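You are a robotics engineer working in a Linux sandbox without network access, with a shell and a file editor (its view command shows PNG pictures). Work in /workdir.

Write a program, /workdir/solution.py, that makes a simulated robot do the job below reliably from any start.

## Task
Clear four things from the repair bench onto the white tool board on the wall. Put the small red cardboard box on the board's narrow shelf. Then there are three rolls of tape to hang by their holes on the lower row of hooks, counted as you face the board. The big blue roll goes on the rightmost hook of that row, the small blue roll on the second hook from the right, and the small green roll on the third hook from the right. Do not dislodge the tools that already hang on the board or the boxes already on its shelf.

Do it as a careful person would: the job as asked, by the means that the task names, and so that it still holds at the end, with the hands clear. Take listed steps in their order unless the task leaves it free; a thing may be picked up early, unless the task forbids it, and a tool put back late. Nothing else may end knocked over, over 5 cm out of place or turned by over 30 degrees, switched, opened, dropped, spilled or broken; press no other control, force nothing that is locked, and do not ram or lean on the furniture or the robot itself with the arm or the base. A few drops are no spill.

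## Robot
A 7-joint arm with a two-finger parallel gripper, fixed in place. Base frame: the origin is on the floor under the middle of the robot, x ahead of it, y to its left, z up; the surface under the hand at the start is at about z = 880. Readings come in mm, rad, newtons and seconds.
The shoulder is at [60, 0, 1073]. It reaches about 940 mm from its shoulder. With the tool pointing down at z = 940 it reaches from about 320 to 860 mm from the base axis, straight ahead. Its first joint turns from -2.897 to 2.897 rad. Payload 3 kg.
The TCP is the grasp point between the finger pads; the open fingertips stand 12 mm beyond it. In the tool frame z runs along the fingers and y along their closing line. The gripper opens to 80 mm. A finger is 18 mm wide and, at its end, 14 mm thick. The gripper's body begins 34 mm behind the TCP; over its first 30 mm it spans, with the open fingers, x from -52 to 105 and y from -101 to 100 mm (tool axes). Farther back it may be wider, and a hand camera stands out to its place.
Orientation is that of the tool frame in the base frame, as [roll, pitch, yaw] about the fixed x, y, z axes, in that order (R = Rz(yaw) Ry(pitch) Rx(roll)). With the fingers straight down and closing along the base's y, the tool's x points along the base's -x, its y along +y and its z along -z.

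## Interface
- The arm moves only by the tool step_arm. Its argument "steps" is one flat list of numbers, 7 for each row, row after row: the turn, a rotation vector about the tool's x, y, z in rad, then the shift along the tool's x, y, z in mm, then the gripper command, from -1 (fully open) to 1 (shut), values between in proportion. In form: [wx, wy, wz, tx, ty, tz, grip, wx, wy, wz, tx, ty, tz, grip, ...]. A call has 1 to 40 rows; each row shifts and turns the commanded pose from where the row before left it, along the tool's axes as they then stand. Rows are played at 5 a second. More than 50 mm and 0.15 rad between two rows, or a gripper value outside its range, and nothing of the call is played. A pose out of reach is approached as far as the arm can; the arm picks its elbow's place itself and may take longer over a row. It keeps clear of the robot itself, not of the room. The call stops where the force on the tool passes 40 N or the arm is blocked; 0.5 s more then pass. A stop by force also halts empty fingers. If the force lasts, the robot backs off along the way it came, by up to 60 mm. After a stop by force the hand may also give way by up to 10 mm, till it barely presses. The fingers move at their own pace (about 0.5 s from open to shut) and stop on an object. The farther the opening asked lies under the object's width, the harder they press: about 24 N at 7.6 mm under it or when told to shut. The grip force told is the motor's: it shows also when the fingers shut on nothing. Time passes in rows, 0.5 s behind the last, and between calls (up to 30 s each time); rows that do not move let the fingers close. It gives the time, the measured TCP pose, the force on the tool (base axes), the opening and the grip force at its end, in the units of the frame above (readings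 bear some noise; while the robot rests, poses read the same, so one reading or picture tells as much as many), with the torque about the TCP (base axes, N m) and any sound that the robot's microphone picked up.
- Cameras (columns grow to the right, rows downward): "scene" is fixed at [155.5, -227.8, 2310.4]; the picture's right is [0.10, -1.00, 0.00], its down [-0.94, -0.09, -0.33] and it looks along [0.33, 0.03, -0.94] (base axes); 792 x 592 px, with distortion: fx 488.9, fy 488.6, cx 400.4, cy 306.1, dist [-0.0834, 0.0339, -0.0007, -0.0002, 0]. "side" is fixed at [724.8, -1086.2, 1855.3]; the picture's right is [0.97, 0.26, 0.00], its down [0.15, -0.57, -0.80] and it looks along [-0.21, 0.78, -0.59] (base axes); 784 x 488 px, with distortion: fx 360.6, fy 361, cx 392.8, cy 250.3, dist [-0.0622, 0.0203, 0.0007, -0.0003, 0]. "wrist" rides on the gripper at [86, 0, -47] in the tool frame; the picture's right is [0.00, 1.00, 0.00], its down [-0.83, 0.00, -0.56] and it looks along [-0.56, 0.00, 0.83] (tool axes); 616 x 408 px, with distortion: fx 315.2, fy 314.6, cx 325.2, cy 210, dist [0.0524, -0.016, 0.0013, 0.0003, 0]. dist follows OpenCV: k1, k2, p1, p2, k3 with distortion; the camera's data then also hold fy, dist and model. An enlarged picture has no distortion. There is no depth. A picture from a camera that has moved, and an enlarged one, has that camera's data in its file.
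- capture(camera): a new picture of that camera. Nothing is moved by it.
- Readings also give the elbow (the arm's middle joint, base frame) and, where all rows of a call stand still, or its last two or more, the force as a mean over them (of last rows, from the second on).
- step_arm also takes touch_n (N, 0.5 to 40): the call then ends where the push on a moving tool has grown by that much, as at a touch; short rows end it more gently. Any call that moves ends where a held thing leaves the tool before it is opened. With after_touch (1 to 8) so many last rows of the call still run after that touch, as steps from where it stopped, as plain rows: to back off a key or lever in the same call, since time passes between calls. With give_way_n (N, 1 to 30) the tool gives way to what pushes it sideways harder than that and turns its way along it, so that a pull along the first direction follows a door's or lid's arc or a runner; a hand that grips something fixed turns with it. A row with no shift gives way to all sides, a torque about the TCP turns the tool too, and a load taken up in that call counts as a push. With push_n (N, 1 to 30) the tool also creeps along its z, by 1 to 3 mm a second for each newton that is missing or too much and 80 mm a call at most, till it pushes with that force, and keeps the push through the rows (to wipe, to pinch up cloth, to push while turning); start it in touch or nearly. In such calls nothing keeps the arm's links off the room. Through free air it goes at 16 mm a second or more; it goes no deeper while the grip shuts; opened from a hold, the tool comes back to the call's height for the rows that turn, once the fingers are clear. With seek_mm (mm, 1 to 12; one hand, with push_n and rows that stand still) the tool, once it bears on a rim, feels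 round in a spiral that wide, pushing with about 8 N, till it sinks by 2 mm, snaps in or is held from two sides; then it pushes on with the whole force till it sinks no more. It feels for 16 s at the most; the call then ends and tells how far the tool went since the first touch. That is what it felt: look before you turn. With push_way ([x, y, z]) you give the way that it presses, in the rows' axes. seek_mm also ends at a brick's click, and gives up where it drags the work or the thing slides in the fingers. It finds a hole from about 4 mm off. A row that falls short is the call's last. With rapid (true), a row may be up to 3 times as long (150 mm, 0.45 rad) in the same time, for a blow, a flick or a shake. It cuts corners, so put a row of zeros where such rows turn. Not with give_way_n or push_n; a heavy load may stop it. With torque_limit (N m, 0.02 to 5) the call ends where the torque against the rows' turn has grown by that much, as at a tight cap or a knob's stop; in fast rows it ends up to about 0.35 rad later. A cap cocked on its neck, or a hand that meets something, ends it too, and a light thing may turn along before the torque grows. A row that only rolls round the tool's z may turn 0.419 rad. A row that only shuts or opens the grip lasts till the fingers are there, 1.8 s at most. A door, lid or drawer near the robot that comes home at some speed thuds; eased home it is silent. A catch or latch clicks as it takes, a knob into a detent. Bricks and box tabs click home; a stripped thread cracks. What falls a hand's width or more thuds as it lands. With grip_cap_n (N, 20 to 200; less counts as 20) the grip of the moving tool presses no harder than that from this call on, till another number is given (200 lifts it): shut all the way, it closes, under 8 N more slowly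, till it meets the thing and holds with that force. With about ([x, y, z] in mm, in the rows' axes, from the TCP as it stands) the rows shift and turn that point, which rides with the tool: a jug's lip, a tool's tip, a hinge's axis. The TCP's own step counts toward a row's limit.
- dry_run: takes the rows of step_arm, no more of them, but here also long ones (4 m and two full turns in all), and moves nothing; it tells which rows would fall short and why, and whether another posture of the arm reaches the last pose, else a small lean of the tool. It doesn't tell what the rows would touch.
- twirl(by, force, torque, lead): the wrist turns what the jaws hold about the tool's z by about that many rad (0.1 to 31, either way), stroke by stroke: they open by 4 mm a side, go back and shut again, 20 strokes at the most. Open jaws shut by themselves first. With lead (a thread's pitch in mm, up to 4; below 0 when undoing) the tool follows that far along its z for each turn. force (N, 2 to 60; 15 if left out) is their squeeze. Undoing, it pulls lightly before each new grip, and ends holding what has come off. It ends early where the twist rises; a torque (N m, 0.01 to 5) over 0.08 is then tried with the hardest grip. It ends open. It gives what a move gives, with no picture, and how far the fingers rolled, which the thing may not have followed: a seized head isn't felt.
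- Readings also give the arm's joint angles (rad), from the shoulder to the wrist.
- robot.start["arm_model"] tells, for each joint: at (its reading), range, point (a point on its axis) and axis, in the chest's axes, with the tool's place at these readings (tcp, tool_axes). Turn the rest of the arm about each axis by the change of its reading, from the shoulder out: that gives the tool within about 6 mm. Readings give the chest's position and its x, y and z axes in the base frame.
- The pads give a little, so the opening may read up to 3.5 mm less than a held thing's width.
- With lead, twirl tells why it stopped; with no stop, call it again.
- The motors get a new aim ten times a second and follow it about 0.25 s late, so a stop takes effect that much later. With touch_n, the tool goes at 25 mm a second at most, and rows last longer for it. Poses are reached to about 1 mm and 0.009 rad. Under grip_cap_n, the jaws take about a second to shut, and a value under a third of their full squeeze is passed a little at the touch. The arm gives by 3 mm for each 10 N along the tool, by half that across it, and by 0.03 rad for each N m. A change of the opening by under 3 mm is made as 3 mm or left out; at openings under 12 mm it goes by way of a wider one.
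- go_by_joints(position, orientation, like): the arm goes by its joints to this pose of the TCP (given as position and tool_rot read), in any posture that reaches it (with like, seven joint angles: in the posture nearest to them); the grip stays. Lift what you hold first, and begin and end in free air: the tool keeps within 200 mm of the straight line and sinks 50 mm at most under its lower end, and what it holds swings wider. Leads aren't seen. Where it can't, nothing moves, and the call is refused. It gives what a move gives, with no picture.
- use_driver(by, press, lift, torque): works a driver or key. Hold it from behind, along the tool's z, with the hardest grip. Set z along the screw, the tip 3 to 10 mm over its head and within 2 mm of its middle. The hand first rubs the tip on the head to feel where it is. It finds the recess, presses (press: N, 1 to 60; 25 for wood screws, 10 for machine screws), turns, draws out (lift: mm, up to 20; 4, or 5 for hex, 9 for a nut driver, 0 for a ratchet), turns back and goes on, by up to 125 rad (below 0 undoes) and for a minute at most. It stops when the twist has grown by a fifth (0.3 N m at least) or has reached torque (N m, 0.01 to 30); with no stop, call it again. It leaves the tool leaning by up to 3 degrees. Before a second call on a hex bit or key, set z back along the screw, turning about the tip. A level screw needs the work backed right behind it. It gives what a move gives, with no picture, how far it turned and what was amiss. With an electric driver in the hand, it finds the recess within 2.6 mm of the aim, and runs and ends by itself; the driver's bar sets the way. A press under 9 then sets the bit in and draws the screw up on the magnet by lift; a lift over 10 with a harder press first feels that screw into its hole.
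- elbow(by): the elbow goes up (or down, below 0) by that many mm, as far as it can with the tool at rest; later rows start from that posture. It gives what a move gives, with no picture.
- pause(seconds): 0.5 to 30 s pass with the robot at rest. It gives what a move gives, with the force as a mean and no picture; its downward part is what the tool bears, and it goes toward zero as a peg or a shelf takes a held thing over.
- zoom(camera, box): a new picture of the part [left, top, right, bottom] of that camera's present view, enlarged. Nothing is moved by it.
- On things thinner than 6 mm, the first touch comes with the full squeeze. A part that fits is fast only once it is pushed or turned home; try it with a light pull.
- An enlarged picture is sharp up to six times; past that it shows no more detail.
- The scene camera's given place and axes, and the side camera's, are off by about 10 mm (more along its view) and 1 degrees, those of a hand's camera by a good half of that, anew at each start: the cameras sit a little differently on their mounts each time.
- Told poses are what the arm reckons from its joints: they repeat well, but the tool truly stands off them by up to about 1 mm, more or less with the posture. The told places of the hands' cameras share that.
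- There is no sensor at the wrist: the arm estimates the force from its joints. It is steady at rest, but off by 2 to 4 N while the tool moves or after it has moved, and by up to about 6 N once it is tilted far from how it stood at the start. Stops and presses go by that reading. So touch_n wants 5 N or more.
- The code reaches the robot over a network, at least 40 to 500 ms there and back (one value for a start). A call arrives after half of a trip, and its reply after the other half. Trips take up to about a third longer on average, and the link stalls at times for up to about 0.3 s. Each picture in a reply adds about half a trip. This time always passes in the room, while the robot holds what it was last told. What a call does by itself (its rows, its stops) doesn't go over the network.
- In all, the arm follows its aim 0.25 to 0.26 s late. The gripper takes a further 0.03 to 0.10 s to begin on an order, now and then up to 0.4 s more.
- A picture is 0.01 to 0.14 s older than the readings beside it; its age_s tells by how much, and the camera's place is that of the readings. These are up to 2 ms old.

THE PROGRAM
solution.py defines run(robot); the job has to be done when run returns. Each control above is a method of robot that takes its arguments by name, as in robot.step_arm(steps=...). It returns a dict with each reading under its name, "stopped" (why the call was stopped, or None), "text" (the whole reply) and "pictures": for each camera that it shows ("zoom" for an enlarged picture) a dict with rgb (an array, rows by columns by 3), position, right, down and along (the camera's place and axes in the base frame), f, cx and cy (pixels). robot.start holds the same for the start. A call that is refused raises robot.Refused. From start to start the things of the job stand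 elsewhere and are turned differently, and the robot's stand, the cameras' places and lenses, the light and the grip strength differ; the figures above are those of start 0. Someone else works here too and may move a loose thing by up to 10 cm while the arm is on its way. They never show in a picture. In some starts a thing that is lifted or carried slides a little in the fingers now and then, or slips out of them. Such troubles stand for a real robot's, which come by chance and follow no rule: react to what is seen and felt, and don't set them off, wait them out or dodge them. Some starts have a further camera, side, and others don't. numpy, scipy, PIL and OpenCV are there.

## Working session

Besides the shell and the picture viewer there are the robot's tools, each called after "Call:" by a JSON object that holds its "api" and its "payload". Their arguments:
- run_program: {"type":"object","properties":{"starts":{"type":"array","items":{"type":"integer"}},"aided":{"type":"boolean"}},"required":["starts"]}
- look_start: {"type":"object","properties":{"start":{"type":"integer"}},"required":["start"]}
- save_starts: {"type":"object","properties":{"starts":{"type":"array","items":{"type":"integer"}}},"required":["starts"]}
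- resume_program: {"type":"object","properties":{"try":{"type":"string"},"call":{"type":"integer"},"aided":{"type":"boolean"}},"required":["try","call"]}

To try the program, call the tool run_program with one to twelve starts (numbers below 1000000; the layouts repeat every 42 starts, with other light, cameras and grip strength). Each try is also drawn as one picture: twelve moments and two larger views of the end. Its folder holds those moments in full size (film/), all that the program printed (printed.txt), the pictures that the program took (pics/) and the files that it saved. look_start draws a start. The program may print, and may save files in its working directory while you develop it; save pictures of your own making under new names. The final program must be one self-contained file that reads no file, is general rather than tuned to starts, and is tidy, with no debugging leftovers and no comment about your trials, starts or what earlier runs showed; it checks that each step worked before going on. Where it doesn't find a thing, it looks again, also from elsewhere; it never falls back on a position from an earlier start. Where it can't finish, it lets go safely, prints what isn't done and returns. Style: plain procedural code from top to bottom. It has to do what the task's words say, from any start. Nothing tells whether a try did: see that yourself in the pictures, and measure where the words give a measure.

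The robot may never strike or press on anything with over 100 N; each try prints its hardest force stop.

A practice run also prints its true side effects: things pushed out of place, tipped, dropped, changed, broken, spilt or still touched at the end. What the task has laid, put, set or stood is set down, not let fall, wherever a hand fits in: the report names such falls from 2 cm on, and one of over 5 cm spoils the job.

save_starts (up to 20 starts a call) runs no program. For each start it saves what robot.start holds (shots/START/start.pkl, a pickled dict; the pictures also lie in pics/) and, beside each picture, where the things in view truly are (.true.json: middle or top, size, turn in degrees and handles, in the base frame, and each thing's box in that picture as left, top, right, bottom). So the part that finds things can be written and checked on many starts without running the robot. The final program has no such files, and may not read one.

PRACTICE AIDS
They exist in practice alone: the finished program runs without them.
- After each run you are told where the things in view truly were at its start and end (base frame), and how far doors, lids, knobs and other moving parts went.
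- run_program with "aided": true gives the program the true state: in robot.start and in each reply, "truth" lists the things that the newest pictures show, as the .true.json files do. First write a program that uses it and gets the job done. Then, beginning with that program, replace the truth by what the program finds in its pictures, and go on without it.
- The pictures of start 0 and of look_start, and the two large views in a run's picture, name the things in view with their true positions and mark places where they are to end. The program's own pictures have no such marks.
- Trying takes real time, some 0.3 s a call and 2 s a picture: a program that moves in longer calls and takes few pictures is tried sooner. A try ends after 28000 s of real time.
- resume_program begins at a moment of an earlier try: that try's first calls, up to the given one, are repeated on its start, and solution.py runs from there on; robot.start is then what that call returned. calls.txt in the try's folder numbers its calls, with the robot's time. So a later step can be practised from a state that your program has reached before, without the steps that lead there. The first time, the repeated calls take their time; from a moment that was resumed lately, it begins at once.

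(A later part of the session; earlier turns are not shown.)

Call:
{"api": "run_program", "payload": {"starts": [20,21,22,23,24,25,26,27,28,29], "aided": false}}

```text
start 20: the program ran to its end; ended at 280 s after 171 calls; force stops 0; side effects: none; picture: runs/023_start20/film.png
truly, at the start (base frame, mm): fret wire box middle [535.0, 6.0, 900.0], turned -156.0 degrees; tool board shelf top [528.0, 641.0, 1308.0], turned -45.0 degrees; insulating tape middle [368.0, 42.0, 889.0], turned 135.0 degrees; bottom second tool board hook top [447.0, 721.0, 1503.0], turned -45.0 degrees; insulating tape middle [445.0, -35.0, 889.0], turned 135.0 degrees; bottom third tool board hook top [608.0, 560.0, 1503.0], turned -45.0 degrees; masking tape middle [615.0, -148.0, 892.0], turned 135.0 degrees; bottom right tool board hook top [783.0, 375.0, 1503.0], turned -45.0 degrees; soldering station switch middle [598.0, 127.0, 917.0], turned to -18.0 degrees (shut -18.0, open 18.0); spare knob middle [965.0, 120.0, 1212.0], turned -23.0 degrees; iron temperature knob middle [563.0, 167.0, 915.0], turned to -0.0 degrees (shut -135.0, open 135.0); clamped jack plug middle [684.0, 23.0, 921.0], turned -45.0 degrees; boxed valve middle [950.0, 136.0, 1480.0], turned -45.0 degrees; spare knob middle [990.0, 94.0, 1212.0], turned -73.0 degrees; soldering station middle [589.0, 221.0, 922.0], turned -45.0 degrees; soldering iron middle [541.0, 262.0, 929.0], turned 45.0 degrees
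truly, at the end (base frame, mm): fret wire box middle [651.0, 502.0, 1328.0], turned -45.0 degrees; tool board shelf top [528.0, 641.0, 1308.0], turned -45.0 degrees; insulating tape middle [442.0, 716.0, 1487.0], turned -38.0 degrees; bottom second tool board hook top [447.0, 721.0, 1503.0], turned -45.0 degrees; insulating tape middle [604.0, 556.0, 1487.0], turned 133.0 degrees; bottom third tool board hook top [608.0, 560.0, 1503.0], turned -45.0 degrees; masking tape middle [777.0, 368.0, 1468.0], turned 136.0 degrees; bottom right tool board hook top [783.0, 375.0, 1503.0], turned -45.0 degrees; flat screwdriver middle [415.0, 797.0, 1607.0], turned 1.0 degrees; screw box middle [491.0, 678.0, 1330.0], turned -42.0 degrees; screw box middle [542.0, 627.0, 1330.0], turned -48.0 degrees; sleeving box middle [422.0, 747.0, 1323.0], turned -44.0 degrees; nut driver middle [683.0, 526.0, 1599.0], turned -120.0 degrees; rubber mallet middle [260.0, 894.0, 1556.0], turned -136.0 degrees
truly, parts that move: soldering station switch turns from -18 (shut) to 18 (open) degrees: -18 at the start, -18 to -18 on the way, -18 at the end; iron temperature knob turns from -135 (shut) to 135 (open) degrees: -0 at the start, -0 to -0 on the way, -0 at the end; low e tuning peg turns from 0 (shut) to 360 (open) degrees: -0 at the start, -0 to -0 on the way, -0 at the end; a string tuning peg turns from 0 (shut) to 360 (open) degrees: -0 at the start, -0 to -0 on the way, -0 at the end; high e tuning peg turns from 0 (shut) to 360 (open) degrees: 0 at the start, 0 to 0 on the way, 0 at the end; d string tuning peg turns from 0 (shut) to 360 (open) degrees: -0 at the start, -0 to -0 on the way, -0 at the end; g string tuning peg turns from 0 (shut) to 360 (open) degrees: 0 at the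 start, 0 to 0 on the way, 0 at the end; high e guitar string turns from -1 (shut) to 1 (open) degrees: 0 at the start, 0 to 0 on the way, 0 at the end
All four things are on the tool board.

start 21: the program ran to its end; ended at 238 s after 169 calls; force stops 0; side effects: none; picture: runs/023_start21/film.png
truly, at the start (base frame, mm): fret wire box middle [383.0, -173.0, 900.0], turned -104.0 degrees; tool board shelf top [827.0, 180.0, 1308.0], turned -90.0 degrees; insulating tape middle [290.0, -130.0, 889.0], turned 90.0 degrees; bottom second tool board hook top [826.0, 294.0, 1503.0], turned -90.0 degrees; insulating tape middle [290.0, -240.0, 889.0], turned 90.0 degrees; bottom third tool board hook top [826.0, 66.0, 1503.0], turned -90.0 degrees; masking tape middle [330.0, -440.0, 892.0], turned 90.0 degrees; bottom right tool board hook top [819.0, -188.0, 1503.0], turned -90.0 degrees; screw box middle [827.0, 160.0, 1330.0], turned -93.0 degrees; d string tuning peg middle [520.0, 45.0, 979.0], turned to -0.0 degrees (shut 0.0, open 360.0); a string tuning peg middle [520.0, 85.0, 979.0], turned to -0.0 degrees (shut 0.0, open 360.0); low e tuning peg middle [520.0, 125.0, 979.0], turned to -0.0 degrees (shut 0.0, open 360.0); screw box middle [827.0, 232.0, 1330.0], turned -87.0 degrees; g string tuning peg middle [400.0, 45.0, 979.0], turned to 0.0 degrees (shut 0.0, open 360.0); soldering iron middle [568.0, -97.0, 929.0], turned 0.0 degrees; b string tuning peg middle [400.0, 85.0, 979.0], turned to 0.0 degrees (shut 0.0, open 360.0)
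truly, at the end (base frame, mm): fret wire box middle [816.0, -6.0, 1328.0], turned -90.0 degrees; tool board shelf top [827.0, 180.0, 1308.0], turned -90.0 degrees; insulating tape middle [819.0, 294.0, 1486.0], turned -89.0 degrees; bottom second tool board hook top [826.0, 294.0, 1503.0], turned -90.0 degrees; insulating tape middle [819.0, 66.0, 1486.0], turned 92.0 degrees; bottom third tool board hook top [826.0, 66.0, 1503.0], turned -90.0 degrees; masking tape middle [810.0, -188.0, 1468.0], turned 92.0 degrees; bottom right tool board hook top [819.0, -188.0, 1503.0], turned -90.0 degrees; flat screwdriver middle [856.0, 370.0, 1607.0], turned -44.0 degrees; screw box middle [827.0, 232.0, 1330.0], turned -87.0 degrees; screw box middle [827.0, 160.0, 1330.0], turned -93.0 degrees; sleeving box middle [827.0, 330.0, 1323.0], turned -89.0 degrees; nut driver middle [855.0, -11.0, 1599.0], turned -165.0 degrees; rubber mallet middle [816.0, 548.0, 1556.0], turned 179.0 degrees
truly, parts that move: d string tuning peg turns from 0 (shut) to 360 (open) degrees: -0 at the start, -0 to -0 on the way, -0 at the end; a string tuning peg turns from 0 (shut) to 360 (open) degrees: -0 at the start, -0 to -0 on the way, -0 at the end; low e tuning peg turns from 0 (shut) to 360 (open) degrees: -0 at the start, -0 to -0 on the way, -0 at the end; g string tuning peg turns from 0 (shut) to 360 (open) degrees: 0 at the start, 0 to 0 on the way, 0 at the end; b string tuning peg turns from 0 (shut) to 360 (open) degrees: 0 at the start, 0 to 0 on the way, 0 at the end; high e tuning peg turns from 0 (shut) to 360 (open) degrees: 0 at the start, 0 to 0 on the way, 0 at the end; d guitar string turns from -1 (shut) to 1 (open) degrees: 0 at the start, 0 to 0 on the way, 0 at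 the end; a guitar string turns from -1 (shut) to 1 (open) degrees: 0 at the start, 0 to 0 on the way, 0 at the end
All four things are on the tool board.

start 22: the program ran to its end; ended at 296 s after 169 calls; force stops 0; side effects: none; picture: runs/023_start22/film.png
truly, at the start (base frame, mm): fret wire box middle [382.0, -255.0, 900.0], turned 168.0 degrees; tool board shelf top [827.0, 180.0, 1308.0], turned -90.0 degrees; insulating tape middle [290.0, -130.0, 889.0], turned 90.0 degrees; bottom second tool board hook top [826.0, 294.0, 1503.0], turned -90.0 degrees; insulating tape middle [290.0, -240.0, 889.0], turned 90.0 degrees; bottom third tool board hook top [826.0, 66.0, 1503.0], turned -90.0 degrees; masking tape middle [330.0, -440.0, 892.0], turned 90.0 degrees; bottom right tool board hook top [819.0, -188.0, 1503.0], turned -90.0 degrees; screw box middle [827.0, 160.0, 1330.0], turned -93.0 degrees; d string tuning peg middle [520.0, 45.0, 979.0], turned to -0.0 degrees (shut 0.0, open 360.0); a string tuning peg middle [520.0, 85.0, 979.0], turned to -0.0 degrees (shut 0.0, open 360.0); low e tuning peg middle [520.0, 125.0, 979.0], turned to -0.0 degrees (shut 0.0, open 360.0); screw box middle [827.0, 232.0, 1330.0], turned -87.0 degrees; g string tuning peg middle [400.0, 45.0, 979.0], turned to 0.0 degrees (shut 0.0, open 360.0); soldering iron middle [568.0, -97.0, 929.0], turned 0.0 degrees; b string tuning peg middle [400.0, 85.0, 979.0], turned to 0.0 degrees (shut 0.0, open 360.0)
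truly, at the end (base frame, mm): fret wire box middle [817.0, -6.0, 1328.0], turned 90.0 degrees; tool board shelf top [827.0, 180.0, 1308.0], turned -90.0 degrees; insulating tape middle [820.0, 295.0, 1487.0], turned -89.0 degrees; bottom second tool board hook top [826.0, 294.0, 1503.0], turned -90.0 degrees; insulating tape middle [819.0, 66.0, 1486.0], turned 93.0 degrees; bottom third tool board hook top [826.0, 66.0, 1503.0], turned -90.0 degrees; masking tape middle [810.0, -189.0, 1468.0], turned 91.0 degrees; bottom right tool board hook top [819.0, -188.0, 1503.0], turned -90.0 degrees; flat screwdriver middle [856.0, 370.0, 1607.0], turned -44.0 degrees; screw box middle [827.0, 232.0, 1330.0], turned -87.0 degrees; screw box middle [827.0, 160.0, 1330.0], turned -93.0 degrees; sleeving box middle [827.0, 330.0, 1323.0], turned -89.0 degrees; nut driver middle [855.0, -11.0, 1599.0], turned -165.0 degrees; rubber mallet middle [816.0, 548.0, 1556.0], turned 179.0 degrees
truly, parts that move: d string tuning peg turns from 0 (shut) to 360 (open) degrees: -0 at the start, -0 to -0 on the way, -0 at the end; a string tuning peg turns from 0 (shut) to 360 (open) degrees: -0 at the start, -0 to -0 on the way, -0 at the end; low e tuning peg turns from 0 (shut) to 360 (open) degrees: -0 at the start, -0 to -0 on the way, -0 at the end; g string tuning peg turns from 0 (shut) to 360 (open) degrees: 0 at the start, 0 to 0 on the way, 0 at the end; b string tuning peg turns from 0 (shut) to 360 (open) degrees: 0 at the start, 0 to 0 on the way, 0 at the end; high e tuning peg turns from 0 (shut) to 360 (open) degrees: 0 at the start, 0 to 0 on the way, 0 at the end; b guitar string turns from -1 (shut) to 1 (open) degrees: 0 at the start, 0 to 0 on the way, 0 at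 the end; g guitar string turns from -1 (shut) to 1 (open) degrees: 0 at the start, 0 to 0 on the way, 0 at the end
All four things are on the tool board.

start 23: the program ran to its end; ended at 291 s after 191 calls; force stops 0; side effects: none; picture: runs/023_start23/film.png
truly, at the start (base frame, mm): fret wire box middle [387.0, -322.0, 900.0], turned -153.0 degrees; tool board shelf top [827.0, 80.0, 1308.0], turned -90.0 degrees; insulating tape middle [290.0, -230.0, 889.0], turned 90.0 degrees; bottom second tool board hook top [826.0, 194.0, 1503.0], turned -90.0 degrees; insulating tape middle [290.0, -340.0, 889.0], turned 90.0 degrees; bottom third tool board hook top [826.0, -34.0, 1503.0], turned -90.0 degrees; masking tape middle [330.0, -540.0, 892.0], turned 90.0 degrees; bottom right tool board hook top [819.0, -288.0, 1503.0], turned -90.0 degrees; screw box middle [827.0, 60.0, 1330.0], turned -93.0 degrees; d string tuning peg middle [520.0, -55.0, 979.0], turned to -0.0 degrees (shut 0.0, open 360.0); a string tuning peg middle [520.0, -15.0, 979.0], turned to -0.0 degrees (shut 0.0, open 360.0); low e tuning peg middle [520.0, 25.0, 979.0], turned to -0.0 degrees (shut 0.0, open 360.0); screw box middle [827.0, 132.0, 1330.0], turned -87.0 degrees; g string tuning peg middle [400.0, -55.0, 979.0], turned to 0.0 degrees (shut 0.0, open 360.0); b string tuning peg middle [400.0, -15.0, 979.0], turned to 0.0 degrees (shut 0.0, open 360.0); soldering iron middle [568.0, -197.0, 929.0], turned 0.0 degrees
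truly, at the end (base frame, mm): fret wire box middle [818.0, -105.0, 1328.0], turned 90.0 degrees; tool board shelf top [827.0, 80.0, 1308.0], turned -90.0 degrees; insulating tape middle [817.0, 194.0, 1487.0], turned -90.0 degrees; bottom second tool board hook top [826.0, 194.0, 1503.0], turned -90.0 degrees; insulating tape middle [819.0, -34.0, 1486.0], turned -95.0 degrees; bottom third tool board hook top [826.0, -34.0, 1503.0], turned -90.0 degrees; masking tape middle [811.0, -288.0, 1468.0], turned 90.0 degrees; bottom right tool board hook top [819.0, -288.0, 1503.0], turned -90.0 degrees; flat screwdriver middle [856.0, 270.0, 1607.0], turned -44.0 degrees; screw box middle [827.0, 132.0, 1330.0], turned -87.0 degrees; screw box middle [827.0, 60.0, 1330.0], turned -93.0 degrees; sleeving box middle [827.0, 230.0, 1323.0], turned -89.0 degrees; rubber mallet middle [816.0, 448.0, 1556.0], turned 179.0 degrees; nut driver middle [855.0, -111.0, 1599.0], turned -165.0 degrees
truly, parts that move: d string tuning peg turns from 0 (shut) to 360 (open) degrees: -0 at the start, -0 to -0 on the way, -0 at the end; a string tuning peg turns from 0 (shut) to 360 (open) degrees: -0 at the start, -0 to -0 on the way, -0 at the end; low e tuning peg turns from 0 (shut) to 360 (open) degrees: -0 at the start, -0 to -0 on the way, -0 at the end; g string tuning peg turns from 0 (shut) to 360 (open) degrees: 0 at the start, 0 to 0 on the way, 0 at the end; b string tuning peg turns from 0 (shut) to 360 (open) degrees: 0 at the start, 0 to 0 on the way, 0 at the end; high e tuning peg turns from 0 (shut) to 360 (open) degrees: 0 at the start, 0 to 0 on the way, 0 at the end; low e guitar string turns from -1 (shut) to 1 (open) degrees: 0 at the start, 0 to 0 on the way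, 0 at the end; high e guitar string turns from -1 (shut) to 1 (open) degrees: 0 at the start, 0 to 0 on the way, 0 at the end
Trouble with the small blue roll: it is no longer where it was.
All four things are on the tool board.

start 24: the program ran to its end; ended at 280 s after 193 calls; force stops 0; side effects: none; picture: runs/023_start24/film.png
truly, at the start (base frame, mm): fret wire box middle [514.0, 37.0, 900.0], turned -88.0 degrees; tool board shelf top [528.0, 641.0, 1308.0], turned -45.0 degrees; insulating tape middle [368.0, 42.0, 889.0], turned 135.0 degrees; bottom second tool board hook top [447.0, 721.0, 1503.0], turned -45.0 degrees; insulating tape middle [445.0, -35.0, 889.0], turned 135.0 degrees; bottom third tool board hook top [608.0, 560.0, 1503.0], turned -45.0 degrees; masking tape middle [615.0, -148.0, 892.0], turned 135.0 degrees; bottom right tool board hook top [783.0, 375.0, 1503.0], turned -45.0 degrees; soldering station switch middle [598.0, 127.0, 917.0], turned to -18.0 degrees (shut -18.0, open 18.0); iron temperature knob middle [563.0, 167.0, 915.0], turned to -0.0 degrees (shut -135.0, open 135.0); clamped jack plug middle [684.0, 23.0, 921.0], turned -45.0 degrees; boxed valve middle [950.0, 136.0, 1480.0], turned -45.0 degrees; spare knob middle [990.0, 94.0, 1212.0], turned -73.0 degrees; soldering station middle [589.0, 221.0, 922.0], turned -45.0 degrees; soldering iron middle [541.0, 262.0, 929.0], turned 45.0 degrees; boxed valve middle [972.0, 114.0, 1480.0], turned -45.0 degrees
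truly, at the end (base frame, mm): fret wire box middle [651.0, 501.0, 1328.0], turned -45.0 degrees; tool board shelf top [528.0, 641.0, 1308.0], turned -45.0 degrees; insulating tape middle [442.0, 716.0, 1486.0], turned -43.0 degrees; bottom second tool board hook top [447.0, 721.0, 1503.0], turned -45.0 degrees; insulating tape middle [605.0, 556.0, 1487.0], turned 132.0 degrees; bottom third tool board hook top [608.0, 560.0, 1503.0], turned -45.0 degrees; masking tape middle [777.0, 369.0, 1468.0], turned 136.0 degrees; bottom right tool board hook top [783.0, 375.0, 1503.0], turned -45.0 degrees; flat screwdriver middle [415.0, 797.0, 1607.0], turned 1.0 degrees; screw box middle [491.0, 678.0, 1330.0], turned -42.0 degrees; screw box middle [542.0, 627.0, 1330.0], turned -48.0 degrees; sleeving box middle [422.0, 747.0, 1323.0], turned -44.0 degrees; nut driver middle [683.0, 526.0, 1599.0], turned -120.0 degrees; rubber mallet middle [260.0, 894.0, 1556.0], turned -136.0 degrees
truly, parts that move: soldering station switch turns from -18 (shut) to 18 (open) degrees: -18 at the start, -18 to -18 on the way, -18 at the end; iron temperature knob turns from -135 (shut) to 135 (open) degrees: -0 at the start, -0 to -0 on the way, -0 at the end; low e tuning peg turns from 0 (shut) to 360 (open) degrees: -0 at the start, -0 to -0 on the way, -0 at the end; a string tuning peg turns from 0 (shut) to 360 (open) degrees: -0 at the start, -0 to -0 on the way, -0 at the end; high e tuning peg turns from 0 (shut) to 360 (open) degrees: 0 at the start, 0 to 0 on the way, 0 at the end; d string tuning peg turns from 0 (shut) to 360 (open) degrees: -0 at the start, -0 to -0 on the way, -0 at the end; g string tuning peg turns from 0 (shut) to 360 (open) degrees: 0 at the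 start, 0 to 0 on the way, 0 at the end; high e guitar string turns from -1 (shut) to 1 (open) degrees: 0 at the start, 0 to 0 on the way, 0 at the end
Trouble with the big blue roll: it is no longer where it was.
All four things are on the tool board.

start 25: the program ran to its end; ended at 276 s after 193 calls; force stops 0; side effects: none; picture: runs/023_start25/film.png
truly, at the start (base frame, mm): fret wire box middle [442.0, 93.0, 900.0], turned -22.0 degrees; insulating tape middle [297.0, 113.0, 889.0], turned 135.0 degrees; bottom second tool board hook top [376.0, 792.0, 1503.0], turned -45.0 degrees; insulating tape middle [375.0, 35.0, 889.0], turned 135.0 degrees; bottom third tool board hook top [537.0, 630.0, 1503.0], turned -45.0 degrees; masking tape middle [544.0, -78.0, 892.0], turned 135.0 degrees; bottom right tool board hook top [712.0, 446.0, 1503.0], turned -45.0 degrees; spare knob middle [894.0, 191.0, 1212.0], turned -23.0 degrees; spare knob middle [920.0, 165.0, 1212.0], turned -73.0 degrees; boxed valve middle [879.0, 207.0, 1480.0], turned -45.0 degrees; spare knob middle [920.0, 218.0, 1212.0], turned 169.0 degrees; boxed valve middle [901.0, 185.0, 1480.0], turned -45.0 degrees; soldering station switch middle [528.0, 198.0, 917.0], turned to -18.0 degrees (shut -18.0, open 18.0); boxed valve middle [922.0, 162.0, 1480.0], turned -45.0 degrees; spare knob middle [946.0, 192.0, 1212.0], turned -116.0 degrees; clamped jack plug middle [613.0, 94.0, 921.0], turned -45.0 degrees
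truly, at the end (base frame, mm): fret wire box middle [579.0, 576.0, 1328.0], turned 133.0 degrees; tool board shelf top [457.0, 712.0, 1308.0], turned -45.0 degrees; insulating tape middle [374.0, 791.0, 1486.0], turned 140.0 degrees; bottom second tool board hook top [376.0, 792.0, 1503.0], turned -45.0 degrees; insulating tape middle [537.0, 630.0, 1486.0], turned -48.0 degrees; bottom third tool board hook top [537.0, 630.0, 1503.0], turned -45.0 degrees; masking tape middle [708.0, 441.0, 1467.0], turned 136.0 degrees; bottom right tool board hook top [712.0, 446.0, 1503.0], turned -45.0 degrees; flat screwdriver middle [344.0, 867.0, 1607.0], turned 1.0 degrees; screw box middle [421.0, 749.0, 1330.0], turned -42.0 degrees; screw box middle [472.0, 698.0, 1330.0], turned -48.0 degrees; sleeving box middle [351.0, 818.0, 1323.0], turned -44.0 degrees; nut driver middle [612.0, 597.0, 1599.0], turned -120.0 degrees; rubber mallet middle [189.0, 965.0, 1556.0], turned -136.0 degrees
truly, parts that move: soldering station switch turns from -18 (shut) to 18 (open) degrees: -18 at the start, -18 to -18 on the way, -18 at the end; low e tuning peg turns from 0 (shut) to 360 (open) degrees: -0 at the start, -0 to -0 on the way, -0 at the end; a string tuning peg turns from 0 (shut) to 360 (open) degrees: -0 at the start, -0 to -0 on the way, -0 at the end; high e tuning peg turns from 0 (shut) to 360 (open) degrees: 0 at the start, 0 to 0 on the way, 0 at the end; d string tuning peg turns from 0 (shut) to 360 (open) degrees: -0 at the start, -0 to -0 on the way, -0 at the end; b string tuning peg turns from 0 (shut) to 360 (open) degrees: 0 at the start, 0 to 0 on the way, 0 at the end; g string tuning peg turns from 0 (shut) to 360 (open) degrees: 0 at the start, 0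 to 0 on the way, 0 at the end; high e guitar string turns from -1 (shut) to 1 (open) degrees: 0 at the start, 0 to 0 on the way, 0 at the end
Trouble with the small green roll: it is no longer where it was.
All four things are on the tool board.

start 26: the program ran to its end; ended at 344 s after 215 calls; force stops 0; side effects: none; picture: runs/023_start26/film.png
truly, at the start (base frame, mm): fret wire box middle [472.0, 104.0, 900.0], turned 97.0 degrees; tool board shelf top [457.0, 712.0, 1308.0], turned -45.0 degrees; insulating tape middle [297.0, 113.0, 889.0], turned 135.0 degrees; bottom second tool board hook top [376.0, 792.0, 1503.0], turned -45.0 degrees; insulating tape middle [375.0, 35.0, 889.0], turned 135.0 degrees; bottom third tool board hook top [537.0, 630.0, 1503.0], turned -45.0 degrees; masking tape middle [544.0, -78.0, 892.0], turned 135.0 degrees; bottom right tool board hook top [712.0, 446.0, 1503.0], turned -45.0 degrees; spare knob middle [894.0, 191.0, 1212.0], turned -23.0 degrees; spare knob middle [920.0, 165.0, 1212.0], turned -73.0 degrees; boxed valve middle [879.0, 207.0, 1480.0], turned -45.0 degrees; spare knob middle [920.0, 218.0, 1212.0], turned 169.0 degrees; boxed valve middle [901.0, 185.0, 1480.0], turned -45.0 degrees; soldering station switch middle [528.0, 198.0, 917.0], turned to -18.0 degrees (shut -18.0, open 18.0); boxed valve middle [922.0, 162.0, 1480.0], turned -45.0 degrees; spare knob middle [946.0, 192.0, 1212.0], turned -116.0 degrees
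truly, at the end (base frame, mm): fret wire box middle [580.0, 574.0, 1328.0], turned 135.0 degrees; tool board shelf top [457.0, 712.0, 1308.0], turned -45.0 degrees; insulating tape middle [371.0, 787.0, 1487.0], turned -42.0 degrees; bottom second tool board hook top [376.0, 792.0, 1503.0], turned -45.0 degrees; insulating tape middle [539.0, 632.0, 1486.0], turned -142.0 degrees; bottom third tool board hook top [537.0, 630.0, 1503.0], turned -45.0 degrees; masking tape middle [707.0, 440.0, 1467.0], turned 136.0 degrees; bottom right tool board hook top [712.0, 446.0, 1503.0], turned -45.0 degrees; flat screwdriver middle [344.0, 867.0, 1607.0], turned 1.0 degrees; screw box middle [421.0, 749.0, 1330.0], turned -42.0 degrees; screw box middle [472.0, 698.0, 1330.0], turned -48.0 degrees; sleeving box middle [351.0, 818.0, 1323.0], turned -44.0 degrees; nut driver middle [612.0, 597.0, 1599.0], turned -120.0 degrees; rubber mallet middle [189.0, 965.0, 1556.0], turned -136.0 degrees
truly, parts that move: soldering station switch turns from -18 (shut) to 18 (open) degrees: -18 at the start, -18 to -18 on the way, -18 at the end; low e tuning peg turns from 0 (shut) to 360 (open) degrees: -0 at the start, -0 to -0 on the way, -0 at the end; a string tuning peg turns from 0 (shut) to 360 (open) degrees: -0 at the start, -0 to -0 on the way, -0 at the end; high e tuning peg turns from 0 (shut) to 360 (open) degrees: 0 at the start, 0 to 0 on the way, 0 at the end; d string tuning peg turns from 0 (shut) to 360 (open) degrees: -0 at the start, -0 to -0 on the way, -0 at the end; g string tuning peg turns from 0 (shut) to 360 (open) degrees: 0 at the start, 0 to 0 on the way, 0 at the end; b string tuning peg turns from 0 (shut) to 360 (open) degrees: 0 at the start,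 0 to 0 on the way, 0 at the end; high e guitar string turns from -1 (shut) to 1 (open) degrees: 0 at the start, 0 to 0 on the way, 0 at the end
Trouble with the small blue roll: something was in the way.
All four things are on the tool board.

start 27: the program ran to its end; ended at 319 s after 224 calls; force stops 0; side effects: none; picture: runs/023_start27/film.png
truly, at the start (base frame, mm): fret wire box middle [501.0, 103.0, 900.0], turned -61.0 degrees; tool board shelf top [528.0, 712.0, 1308.0], turned -45.0 degrees; insulating tape middle [368.0, 113.0, 889.0], turned 135.0 degrees; bottom second tool board hook top [447.0, 792.0, 1503.0], turned -45.0 degrees; insulating tape middle [445.0, 35.0, 889.0], turned 135.0 degrees; bottom third tool board hook top [608.0, 630.0, 1503.0], turned -45.0 degrees; masking tape middle [615.0, -78.0, 892.0], turned 135.0 degrees; bottom right tool board hook top [783.0, 446.0, 1503.0], turned -45.0 degrees; soldering station switch middle [598.0, 198.0, 917.0], turned to -18.0 degrees (shut -18.0, open 18.0); clamped jack plug middle [684.0, 94.0, 921.0], turned -45.0 degrees; iron temperature knob middle [563.0, 237.0, 915.0], turned to -0.0 degrees (shut -135.0, open 135.0); soldering station middle [589.0, 292.0, 922.0], turned -45.0 degrees
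truly, at the end (base frame, mm): fret wire box middle [649.0, 574.0, 1328.0], turned 135.0 degrees; tool board shelf top [528.0, 712.0, 1308.0], turned -45.0 degrees; insulating tape middle [452.0, 798.0, 1486.0], turned 141.0 degrees; bottom second tool board hook top [447.0, 792.0, 1503.0], turned -45.0 degrees; insulating tape middle [604.0, 626.0, 1487.0], turned 139.0 degrees; bottom third tool board hook top [608.0, 630.0, 1503.0], turned -45.0 degrees; masking tape middle [777.0, 439.0, 1468.0], turned 132.0 degrees; bottom right tool board hook top [783.0, 446.0, 1503.0], turned -45.0 degrees; flat screwdriver middle [415.0, 867.0, 1607.0], turned 1.0 degrees; screw box middle [491.0, 749.0, 1330.0], turned -42.0 degrees; screw box middle [542.0, 698.0, 1330.0], turned -48.0 degrees; sleeving box middle [422.0, 818.0, 1323.0], turned -44.0 degrees; nut driver middle [683.0, 597.0, 1599.0], turned -120.0 degrees; rubber mallet middle [260.0, 965.0, 1556.0], turned -136.0 degrees
truly, parts that move: soldering station switch turns from -18 (shut) to 18 (open) degrees: -18 at the start, -18 to -18 on the way, -18 at the end; iron temperature knob turns from -135 (shut) to 135 (open) degrees: -0 at the start, -0 to -0 on the way, -0 at the end; low e tuning peg turns from 0 (shut) to 360 (open) degrees: -0 at the start, -0 to -0 on the way, -0 at the end; a string tuning peg turns from 0 (shut) to 360 (open) degrees: -0 at the start, -0 to -0 on the way, -0 at the end; high e tuning peg turns from 0 (shut) to 360 (open) degrees: 0 at the start, 0 to 0 on the way, 0 at the end; d string tuning peg turns from 0 (shut) to 360 (open) degrees: -0 at the start, -0 to -0 on the way, -0 at the end; g string tuning peg turns from 0 (shut) to 360 (open) degrees: 0 at the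 start, 0 to 0 on the way, 0 at the end; high e guitar string turns from -1 (shut) to 1 (open) degrees: 0 at the start, 0 to 0 on the way, 0 at the end
All four things are on the tool board.

start 28: the program ran to its end; ended at 236 s after 169 calls; force stops 0; side effects: none; picture: runs/023_start28/film.png
truly, at the start (base frame, mm): fret wire box middle [391.0, -296.0, 900.0], turned 64.0 degrees; tool board shelf top [827.0, 180.0, 1308.0], turned -90.0 degrees; insulating tape middle [290.0, -130.0, 889.0], turned 90.0 degrees; bottom second tool board hook top [826.0, 294.0, 1503.0], turned -90.0 degrees; insulating tape middle [290.0, -240.0, 889.0], turned 90.0 degrees; bottom third tool board hook top [826.0, 66.0, 1503.0], turned -90.0 degrees; masking tape middle [330.0, -440.0, 892.0], turned 90.0 degrees; bottom right tool board hook top [819.0, -188.0, 1503.0], turned -90.0 degrees; screw box middle [827.0, 160.0, 1330.0], turned -93.0 degrees; d string tuning peg middle [520.0, 45.0, 979.0], turned to -0.0 degrees (shut 0.0, open 360.0); a string tuning peg middle [520.0, 85.0, 979.0], turned to -0.0 degrees (shut 0.0, open 360.0); low e tuning peg middle [520.0, 125.0, 979.0], turned to -0.0 degrees (shut 0.0, open 360.0); screw box middle [827.0, 232.0, 1330.0], turned -87.0 degrees; g string tuning peg middle [400.0, 45.0, 979.0], turned to 0.0 degrees (shut 0.0, open 360.0); soldering iron middle [568.0, -97.0, 929.0], turned 0.0 degrees; b string tuning peg middle [400.0, 85.0, 979.0], turned to 0.0 degrees (shut 0.0, open 360.0)
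truly, at the end (base frame, mm): fret wire box middle [815.0, -4.0, 1328.0], turned -90.0 degrees; tool board shelf top [827.0, 180.0, 1308.0], turned -90.0 degrees; insulating tape middle [819.0, 295.0, 1486.0], turned -87.0 degrees; bottom second tool board hook top [826.0, 294.0, 1503.0], turned -90.0 degrees; insulating tape middle [819.0, 66.0, 1486.0], turned 91.0 degrees; bottom third tool board hook top [826.0, 66.0, 1503.0], turned -90.0 degrees; masking tape middle [810.0, -189.0, 1468.0], turned 91.0 degrees; bottom right tool board hook top [819.0, -188.0, 1503.0], turned -90.0 degrees; flat screwdriver middle [856.0, 370.0, 1607.0], turned -44.0 degrees; screw box middle [827.0, 232.0, 1330.0], turned -87.0 degrees; screw box middle [827.0, 160.0, 1330.0], turned -93.0 degrees; sleeving box middle [827.0, 330.0, 1323.0], turned -89.0 degrees; nut driver middle [855.0, -11.0, 1599.0], turned -165.0 degrees; rubber mallet middle [816.0, 548.0, 1556.0], turned 179.0 degrees
truly, parts that move: d string tuning peg turns from 0 (shut) to 360 (open) degrees: -0 at the start, -0 to -0 on the way, -0 at the end; a string tuning peg turns from 0 (shut) to 360 (open) degrees: -0 at the start, -0 to -0 on the way, -0 at the end; low e tuning peg turns from 0 (shut) to 360 (open) degrees: -0 at the start, -0 to -0 on the way, -0 at the end; g string tuning peg turns from 0 (shut) to 360 (open) degrees: 0 at the start, 0 to 0 on the way, 0 at the end; b string tuning peg turns from 0 (shut) to 360 (open) degrees: 0 at the start, 0 to 0 on the way, 0 at the end; high e tuning peg turns from 0 (shut) to 360 (open) degrees: 0 at the start, 0 to 0 on the way, 0 at the end; high e guitar string turns from -1 (shut) to 1 (open) degrees: 0 at the start, 0 to 0 on the way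, 0 at the end; b guitar string turns from -1 (shut) to 1 (open) degrees: 0 at the start, 0 to 0 on the way, 0 at the end
All four things are on the tool board.

start 29: the program ran to its end; ended at 260 s after 171 calls; force stops 0; side effects: none; picture: runs/023_start29/film.png
truly, at the start (base frame, mm): fret wire box middle [439.0, 69.0, 900.0], turned 136.0 degrees; tool board shelf top [528.0, 641.0, 1308.0], turned -45.0 degrees; insulating tape middle [368.0, 42.0, 889.0], turned 135.0 degrees; bottom second tool board hook top [447.0, 721.0, 1503.0], turned -45.0 degrees; insulating tape middle [445.0, -35.0, 889.0], turned 135.0 degrees; bottom third tool board hook top [608.0, 560.0, 1503.0], turned -45.0 degrees; masking tape middle [615.0, -148.0, 892.0], turned 135.0 degrees; bottom right tool board hook top [783.0, 375.0, 1503.0], turned -45.0 degrees; soldering station switch middle [598.0, 127.0, 917.0], turned to -18.0 degrees (shut -18.0, open 18.0); spare knob middle [965.0, 120.0, 1212.0], turned -23.0 degrees; iron temperature knob middle [563.0, 167.0, 915.0], turned to -0.0 degrees (shut -135.0, open 135.0); clamped jack plug middle [684.0, 23.0, 921.0], turned -45.0 degrees; boxed valve middle [950.0, 136.0, 1480.0], turned -45.0 degrees; soldering station middle [589.0, 221.0, 922.0], turned -45.0 degrees; spare knob middle [990.0, 94.0, 1212.0], turned -73.0 degrees; soldering iron middle [541.0, 262.0, 929.0], turned 45.0 degrees
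truly, at the end (base frame, mm): fret wire box middle [653.0, 504.0, 1328.0], turned 135.0 degrees; tool board shelf top [528.0, 641.0, 1308.0], turned -45.0 degrees; insulating tape middle [441.0, 715.0, 1487.0], turned -38.0 degrees; bottom second tool board hook top [447.0, 721.0, 1503.0], turned -45.0 degrees; insulating tape middle [602.0, 554.0, 1487.0], turned 132.0 degrees; bottom third tool board hook top [608.0, 560.0, 1503.0], turned -45.0 degrees; masking tape middle [775.0, 367.0, 1468.0], turned 136.0 degrees; bottom right tool board hook top [783.0, 375.0, 1503.0], turned -45.0 degrees; flat screwdriver middle [415.0, 797.0, 1607.0], turned 1.0 degrees; screw box middle [491.0, 678.0, 1330.0], turned -42.0 degrees; screw box middle [542.0, 627.0, 1330.0], turned -48.0 degrees; sleeving box middle [422.0, 747.0, 1323.0], turned -44.0 degrees; nut driver middle [683.0, 526.0, 1599.0], turned -120.0 degrees; rubber mallet middle [260.0, 894.0, 1556.0], turned -136.0 degrees
truly, parts that move: soldering station switch turns from -18 (shut) to 18 (open) degrees: -18 at the start, -18 to -18 on the way, -18 at the end; iron temperature knob turns from -135 (shut) to 135 (open) degrees: -0 at the start, -0 to -0 on the way, -0 at the end; low e tuning peg turns from 0 (shut) to 360 (open) degrees: -0 at the start, -0 to -0 on the way, -0 at the end; a string tuning peg turns from 0 (shut) to 360 (open) degrees: -0 at the start, -0 to -0 on the way, -0 at the end; high e tuning peg turns from 0 (shut) to 360 (open) degrees: 0 at the start, 0 to 0 on the way, 0 at the end; d string tuning peg turns from 0 (shut) to 360 (open) degrees: -0 at the start, -0 to -0 on the way, -0 at the end; b string tuning peg turns from 0 (shut) to 360 (open) degrees: 0 at the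 start, 0 to 0 on the way, 0 at the end; high e guitar string turns from -1 (shut) to 1 (open) degrees: 0 at the start, 0 to 0 on the way, 0 at the end
All four things are on the tool board.
```

```bash
cd /workdir; for k in 26 25; do cat runs/023_start$k/dev.txt | cut -c1-260; echo; done; for k in 20 21 22 23 24 27 28 29; do echo == $k; grep -v -E '^the |grasp cost|let go|^All|^real' runs/023_start$k/dev.txt | cut -c1-220; done
```

```text
  refused [ 265.  477. 1436.] [ 1.   0.   0.5  0.9 -0.7  1.7  0.7] [ 1.1 -0.3  0.4  2.  -1.5  1.4  0.2] it found no way there; nothing
shelf 97.0 1299.1 [-85, 129] hooks [[91.3, -188.5, 1520.1, 1500.6, 22.5], [81.5, 66.5, 1520.1, 1500.1, 0.0], [80.3, 295.3, 1520.1, 1499.6, 0.0]] edge 220.0
the red box [470.8 104.1 900.6] [89.6 39.1 39.7] bench 880.8 tops 2806
   grasp cost 33 [ 0.  0. 12.] pitch 0
      stop: stopped in row 5: the force on the tool changed by as much as was asked; the commanded pose now lies on the row's line, as far along as the tool got [ 562.  556. 1348.] [-0.9 -0.2  0.1] w 38.9
   line off [-0.4  0.1  2.5] [ 0.8  0.3  0.   1.2 -0.1  0.9 -1.5] [-0.9 -0.2  0.1] stopped in row 5: the force on
   let go at [ 566.8  561.5 1339.5] w 38.9 stretch 666 [ 0.8  0.3  0.   1.2 -0.1  0.9 -1.5]
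the big blue roll [543.6 -77.4 893.3] [55.6 41.2 24. ] bench 881.3 tops 2059
   grasp cost 2 [ 0. 47.  4.] pitch 0
   let go at [ 706.9  439.9 1468.8] w 18.7 stretch 641 [ 0.6  0.3  0.1  1.2  1.5  0.2 -0.7]
the small blue roll [373.9  35.7 889.6] [30.4 20.4 19.6] bench 879.8 tops 1279
   grasp cost 24 [1. 0. 5.] pitch 12
      stop: stopped in row 11: the force on the tool changed by as much as was asked; the commanded pose now lies on the row's line, as far along as the tool got [374.  35. 894.] [-0.3  0.3 -1.1] w 79.9
   line off [ 0.1 -0.7 -0.7] [ 0.3 -0.3 -0.3  2.9  0.2  0.6 -2.2] [-0.3  0.3 -1.1] stopped in row 11: the force o
   in hand 47 [10.7  0.  -9.5] 0.0 [11.   0.  -5.1] err 
      stop: stopped in row 5: the force on the tool changed by as much as was asked; the commanded pose now lies on the row's line, as far along as the tool got [ 498.  600. 1498.] [-1.2 -2.7  1.3] w 59.5
   line off [-31.9 -31.4   0.2] [ 0.9  0.2  0.   1.4 -0.2  0.2 -2.4] [-1.2 -2.7  1.3] stopped in row 5: the force on
      stop: stopped in row 3: the force on the tool changed by as much as was asked; the commanded pose now lies on the row's line, as far along as the tool got [ 499.  602. 1499.] [0.3 1.  0.6] w 59.5
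   line off [-30.8 -30.    1.1] [ 0.9  0.2  0.   1.4 -0.2  0.2 -2.4] [0.3 1.  0.6] stopped in row 3: the force on
Trouble with the small blue roll: something was in the way.
      stop: stopped in row 5: the force on the tool changed by as much as was asked; the commanded pose now lies on the row's line, as far along as the tool got [369.  45. 895.] [1.2 0.1 1. ] w 59.5
   line off [ 1.  -0.7 11.5] [ 0.4 -0.3 -0.3  2.9  0.1  0.6 -2.1] [1.2 0.1 1. ] stopped in row 5: the force on
   let go at [374.9  34.9 898.2] w 59.5 stretch 245 [ 0.4 -0.3 -0.3  2.9  0.1  0.6 -2.1]
the small blue roll [367.7  46.8 889.2] [30.5 20.4 19.9] bench 879.3 tops 1169
   grasp cost 25 [1. 0. 5.] pitch 12
   in hand 59 [10.1  0.  -9.6] 0.0 [11.   0.  -4.5] err 
   line off [ 0.7 -2.2  4.2] [ 0.8  0.4  0.2  1.2  0.2 -0.  -1.9] [ 2.2 -1.   8.3] 
   let go at [ 533.2  623.5 1490.8] w 59.5 stretch 667 [ 0.8  0.4  0.2  1.2  0.2 -0.  -1.9]
   line off [-0.2  3.2 -4.3] [ 0.7  0.2  0.4  1.5  0.2 -0.1 -2. ] [ 0.7 -0.2  0.9] 
the small green roll [296.1 113.4 889.9] [31.4 20.1 18.3] bench 880.8 tops 993
   grasp cost 82 [-3.  0.  8.] pitch 22
   let go at [ 370.5  787.  1488.1] w 61.2 stretch 711 [ 1.2  0.7  0.1  0.6 -2.   0.6 -1.1]
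All four things are on the tool board.
real 666 s

shelf 98.0 1301.8 [-83, 131] hooks [[90.8, -186.3, 1521.9, 1502.9, 24.2], [81.2, 69.0, 1521.9, 1502.4, 0.0], [79.7, 297.1, 1521.9, 1501.4, 0.0]] edge 220.0
the red box [440.1  94.5 903.4] [88.7 39.6 39.7] bench 883.5999999999999 tops 2788
   grasp cost 189 [12.  0. 12.] pitch 0
   in hand 22 [-0.2  0.   3.6] -6.8 [12.3  0.  15.1] err 
   let go at [ 567.   559.6 1339.8] w 38.8 stretch 668 [ 0.8  0.3  0.1  1.2 -0.3  1.  -1.3]
the big blue roll [542.8 -75.9 895.3] [55.5 41.1 24.5] bench 883.0999999999999 tops 2340
   grasp cost 0 [ 0. 47.  4.] pitch 0
   let go at [ 707.9  437.9 1470.5] w 18.6 stretch 642 [ 0.6  0.3  0.   1.2  1.5  0.2 -0.7]
the small blue roll [373.7  37.8 894. ] [30.1 20.3 18.8] bench 884.5999999999999 tops 875
   grasp cost 25 [-1.  0.  5.] pitch 12
   in hand 46 [0.5 0.  3. ] 0.0 [0.  0.  7.8] err 
   let go at [ 532.5  625.7 1489.2] w 59.3 stretch 666 [ 0.8  0.3  0.1  1.1 -1.2  0.4 -0.1]
the small green roll [295.7 115.4 893.9] [31.2 19.9 17.7] bench 885.0999999999999 tops 1032
   grasp cost 116 [-4.  0. 11.] pitch 22
Trouble with the small green roll: it is no longer where it was.
the small green roll [345.3  47.1 894.1] [31.4 19.9 17.9] bench 885.0999999999999 tops 616
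   grasp cost 70 [ 0.  0. 12.] pitch 0
   let go at [ 372.   787.3 1488.9] w 59.3 stretch 711 [ 1.1  0.7  0.1  0.7 -1.   0.4 -1.4]
All four things are on the tool board.
real 537 s

== 20
shelf 97.0 1298.9 [-184, 26] hooks [[92.1, -287.7, 1519.9, 1500.4, 22.9], [79.8, -34.2, 1519.9, 1499.4, 0.0], [81.6, 193.7, 1519.9, 1499.9, 0.0]] edge 220.0
      stop: stopped in row 5: the force on the tool changed by as much as was asked; the commanded pose now lies on the row's line, as far along as the tool got [ 626.  493. 1349.] [-3.4 -0.5  0.7] w 38.8
   line off [0.2 0.  3.3] [ 0.7  0.3  0.   1.2  0.   0.9 -1.7] [-3.4 -0.5  0.7] stopped in row 5: the force on
== 21
shelf 98.0 1300.9 [-86, 128] hooks [[92.1, -188.1, 1520.9, 1501.4, 22.0], [81.3, 65.3, 1520.9, 1500.9, 0.0], [82.3, 294.0, 1520.9, 1500.4, 0.0]] edge 222.0
== 22
shelf 97.0 1299.1 [-86, 128] hooks [[92.4, -188.0, 1520.1, 1500.6, 21.5], [81.2, 65.1, 1520.1, 1500.1, 0.0], [81.1, 294.0, 1520.1, 1499.6, 0.0]] edge 220.0
   line off [-0.6 -0.3  3.2] [ 0.   0.2 -0.   1.3  0.   0.9 -1.6] [-2.8  2.2  6.4] 
   line off [ 2.   0.8 -1.7] [ 0.   0.2 -0.   1.3  0.   0.9 -1.6] [-0.5  0.4  1.7] 
== 23
shelf 95.0 1298.6 [-185, 29] hooks [[93.0, -287.3, 1519.7, 1501.2, 24.1], [79.7, -34.8, 1519.7, 1500.2, 0.0], [81.9, 193.6, 1519.7, 1500.7, 0.0]] edge 221.0
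      stop: stopped in row 5: the force on the tool changed by as much as was asked; the commanded pose now lies on the row's line, as far along as the tool got [ 793. -105. 1351.] [-1.5 -0.4 -1.5] w 39.2
   line off [-0.5 -0.3  5.2] [-0.2  0.3  0.   1.3  0.1  0.9 -1.8] [-1.5 -0.4 -1.5] stopped in row 5: the force on
Trouble with the small blue roll: it is no longer where it was.
== 24
shelf 97.0 1299.9 [-185, 27] hooks [[92.2, -288.8, 1520.0, 1501.5, 23.5], [79.9, -35.6, 1520.0, 1500.5, 0.0], [82.0, 192.0, 1520.0, 1500.5, 0.0]] edge 222.0
   line off [-0.2 -1.1  2.7] [ 0.7  0.3  0.   1.2  0.1  0.9 -1.7] [-1.  -0.3  2.7] 
   line off [-1.1 -1.3 -1.9] [ 0.7  0.3  0.   1.2  0.1  0.9 -1.7] [-5.3 -5.6  1. ] 
   line off [ 2.   1.4 -0.6] [ 0.7  0.3  0.   1.2  0.1  1.  -1.7] [-1.8 -1.2 -0.1] 
Trouble with the big blue roll: it is no longer where it was.
   line off [ 2.3 -0.9  0.6] [ 0.6  0.1  0.2  1.5 -0.4 -0.1  0. ] [-2.2 -1.4  3.5] 
   line off [-3.4  1.7 -0.4] [ 0.6  0.1  0.2  1.5 -0.4 -0.1  0. ] [-2.8  0.9  3.6] 
== 27
  go [ 545.  261. 1388.] [ 1.3 -0.6 -0.7  2.1  0.8  0.6 -1.2] [ 1.7 -0.9 -0.9  2.1  0.   0.4 -0.7] gap 345 low 1297 
  refused [ 319.  499. 1438.] [ 1.4  0.2 -0.   0.6 -0.6  1.7  0.6] [ 1.3 -0.2  0.2  1.9 -1.6  1.4  0.2] it found no way there; nothing
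  refused [ 319.  499. 1438.] [ 1.4  0.  -0.1  1.2 -1.1  1.6  0.4] [ 1.3 -0.2  0.2  1.9 -1.6  1.4  0.2] it found no way there; nothing
shelf 98.0 1300.0 [-136, 78] hooks [[92.8, -238.0, 1520.1, 1500.6, 21.0], [81.2, 16.0, 1520.1, 1500.6, 0.0], [81.6, 244.5, 1520.1, 1500.1, 0.0]] edge 270.0
   line off [-2.9 -3.3 -4.6] [ 0.7  0.5  0.   0.9 -0.   1.  -1.6] [-16.9 -15.5 -11.9] 
   line off [2.5 3.1 3.6] [ 0.7  0.5  0.   1.  -0.   1.  -1.6] [0.2 1.2 0.4] 
      stop: stopped in row 7: the force on the tool changed by as much as was asked; the commanded pose now lies on the row's line, as far along as the tool got [ 503. -105.  896.] [1.  1.9 1. ] w 61.2
   line off [ 0.7 -0.3  2.9] [-0.1  0.  -0.1  2.5  0.   0.6 -0.9] [1.  1.9 1. ] stopped in row 7: the force on
  refused [ 387.  531. 1257.] [-0.8 -0.3  1.1  2.1  0.7  1.2  0.2] [-0.8  0.5  1.9  2.3 -0.2 -0.   0.8] it found no way there; nothing
  refused [ 312.  634. 1568.] [-0.3 -0.5  1.1  2.1  1.7  0.7 -0.4] [ 0.1  0.7  1.7  1.5 -0.2 -0.4  0.7] it found no way there; nothing
  go [ 312.  634. 1568.] [ 0.1  0.6  1.3  1.4 -0.8 -0.4  1.5] [ 0.1  0.7  1.7  1.5 -0.2 -0.4  0.7] gap 218 low 1286 
      stop: stopped in row 7: the force on the tool changed by as much as was asked; the commanded pose now lies on the row's line, as far along as the tool got [ 418.  737. 1494.] [ 1.4 -0.3  2.5] w 18.6
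   line off [ 4.9 12.1  7.5] [ 0.6  1.3  1.9  0.8 -1.   0.   0.7] [ 1.4 -0.3  2.5] stopped in row 7: the force on
== 28
shelf 98.0 1300.5 [-86, 128] hooks [[92.4, -188.0, 1520.5, 1501.0, 21.7], [81.3, 65.5, 1520.5, 1500.5, 0.0], [81.5, 294.5, 1520.5, 1500.5, 0.0]] edge 221.0
   in hand 57 [-3.3  0.   5.5] 0.0 [-5.1  0.  11.4] err 
== 29
shelf 96.0 1297.9 [-184, 26] hooks [[92.8, -287.9, 1518.9, 1499.4, 22.1], [80.4, -35.2, 1518.9, 1498.9, 0.0], [82.7, 191.6, 1518.9, 1498.9, 0.0]] edge 220.0
      stop: stopped in row 5: the force on the tool changed by as much as was asked; the commanded pose now lies on the row's line, as far along as the tool got [ 642.  477. 1350.] [ 0.9 -1.1 -0.7] w 38.9
   line off [-0.8 -0.1  5.4] [ 0.6  0.3  0.   1.2  0.1  0.9 -1.7] [ 0.9 -1.1 -0.7] stopped in row 5: the force on
   line off [-0.2 -1.1  2.3] [ 0.4  0.4  0.1  1.1  1.4  0.3 -0.6] [-0.3  0.3  2.9] 
   line off [-0.2  0.9 -2.3] [ 0.3  0.3  0.1  1.3  1.6  0.3 -0.8] [-0.4 -0.1  0.3] 
   line off [-2.  -1.3  2.9] [ 0.6  0.3  0.2  1.3 -0.6 -0.1  0. ] [-0.8 -0.6  5.1] 
   line off [ 1.3  0.8 -2.8] [ 0.6  0.2  0.1  1.5 -0.7 -0.1  0.1] [-1.1  0.1 -0.5] 
```

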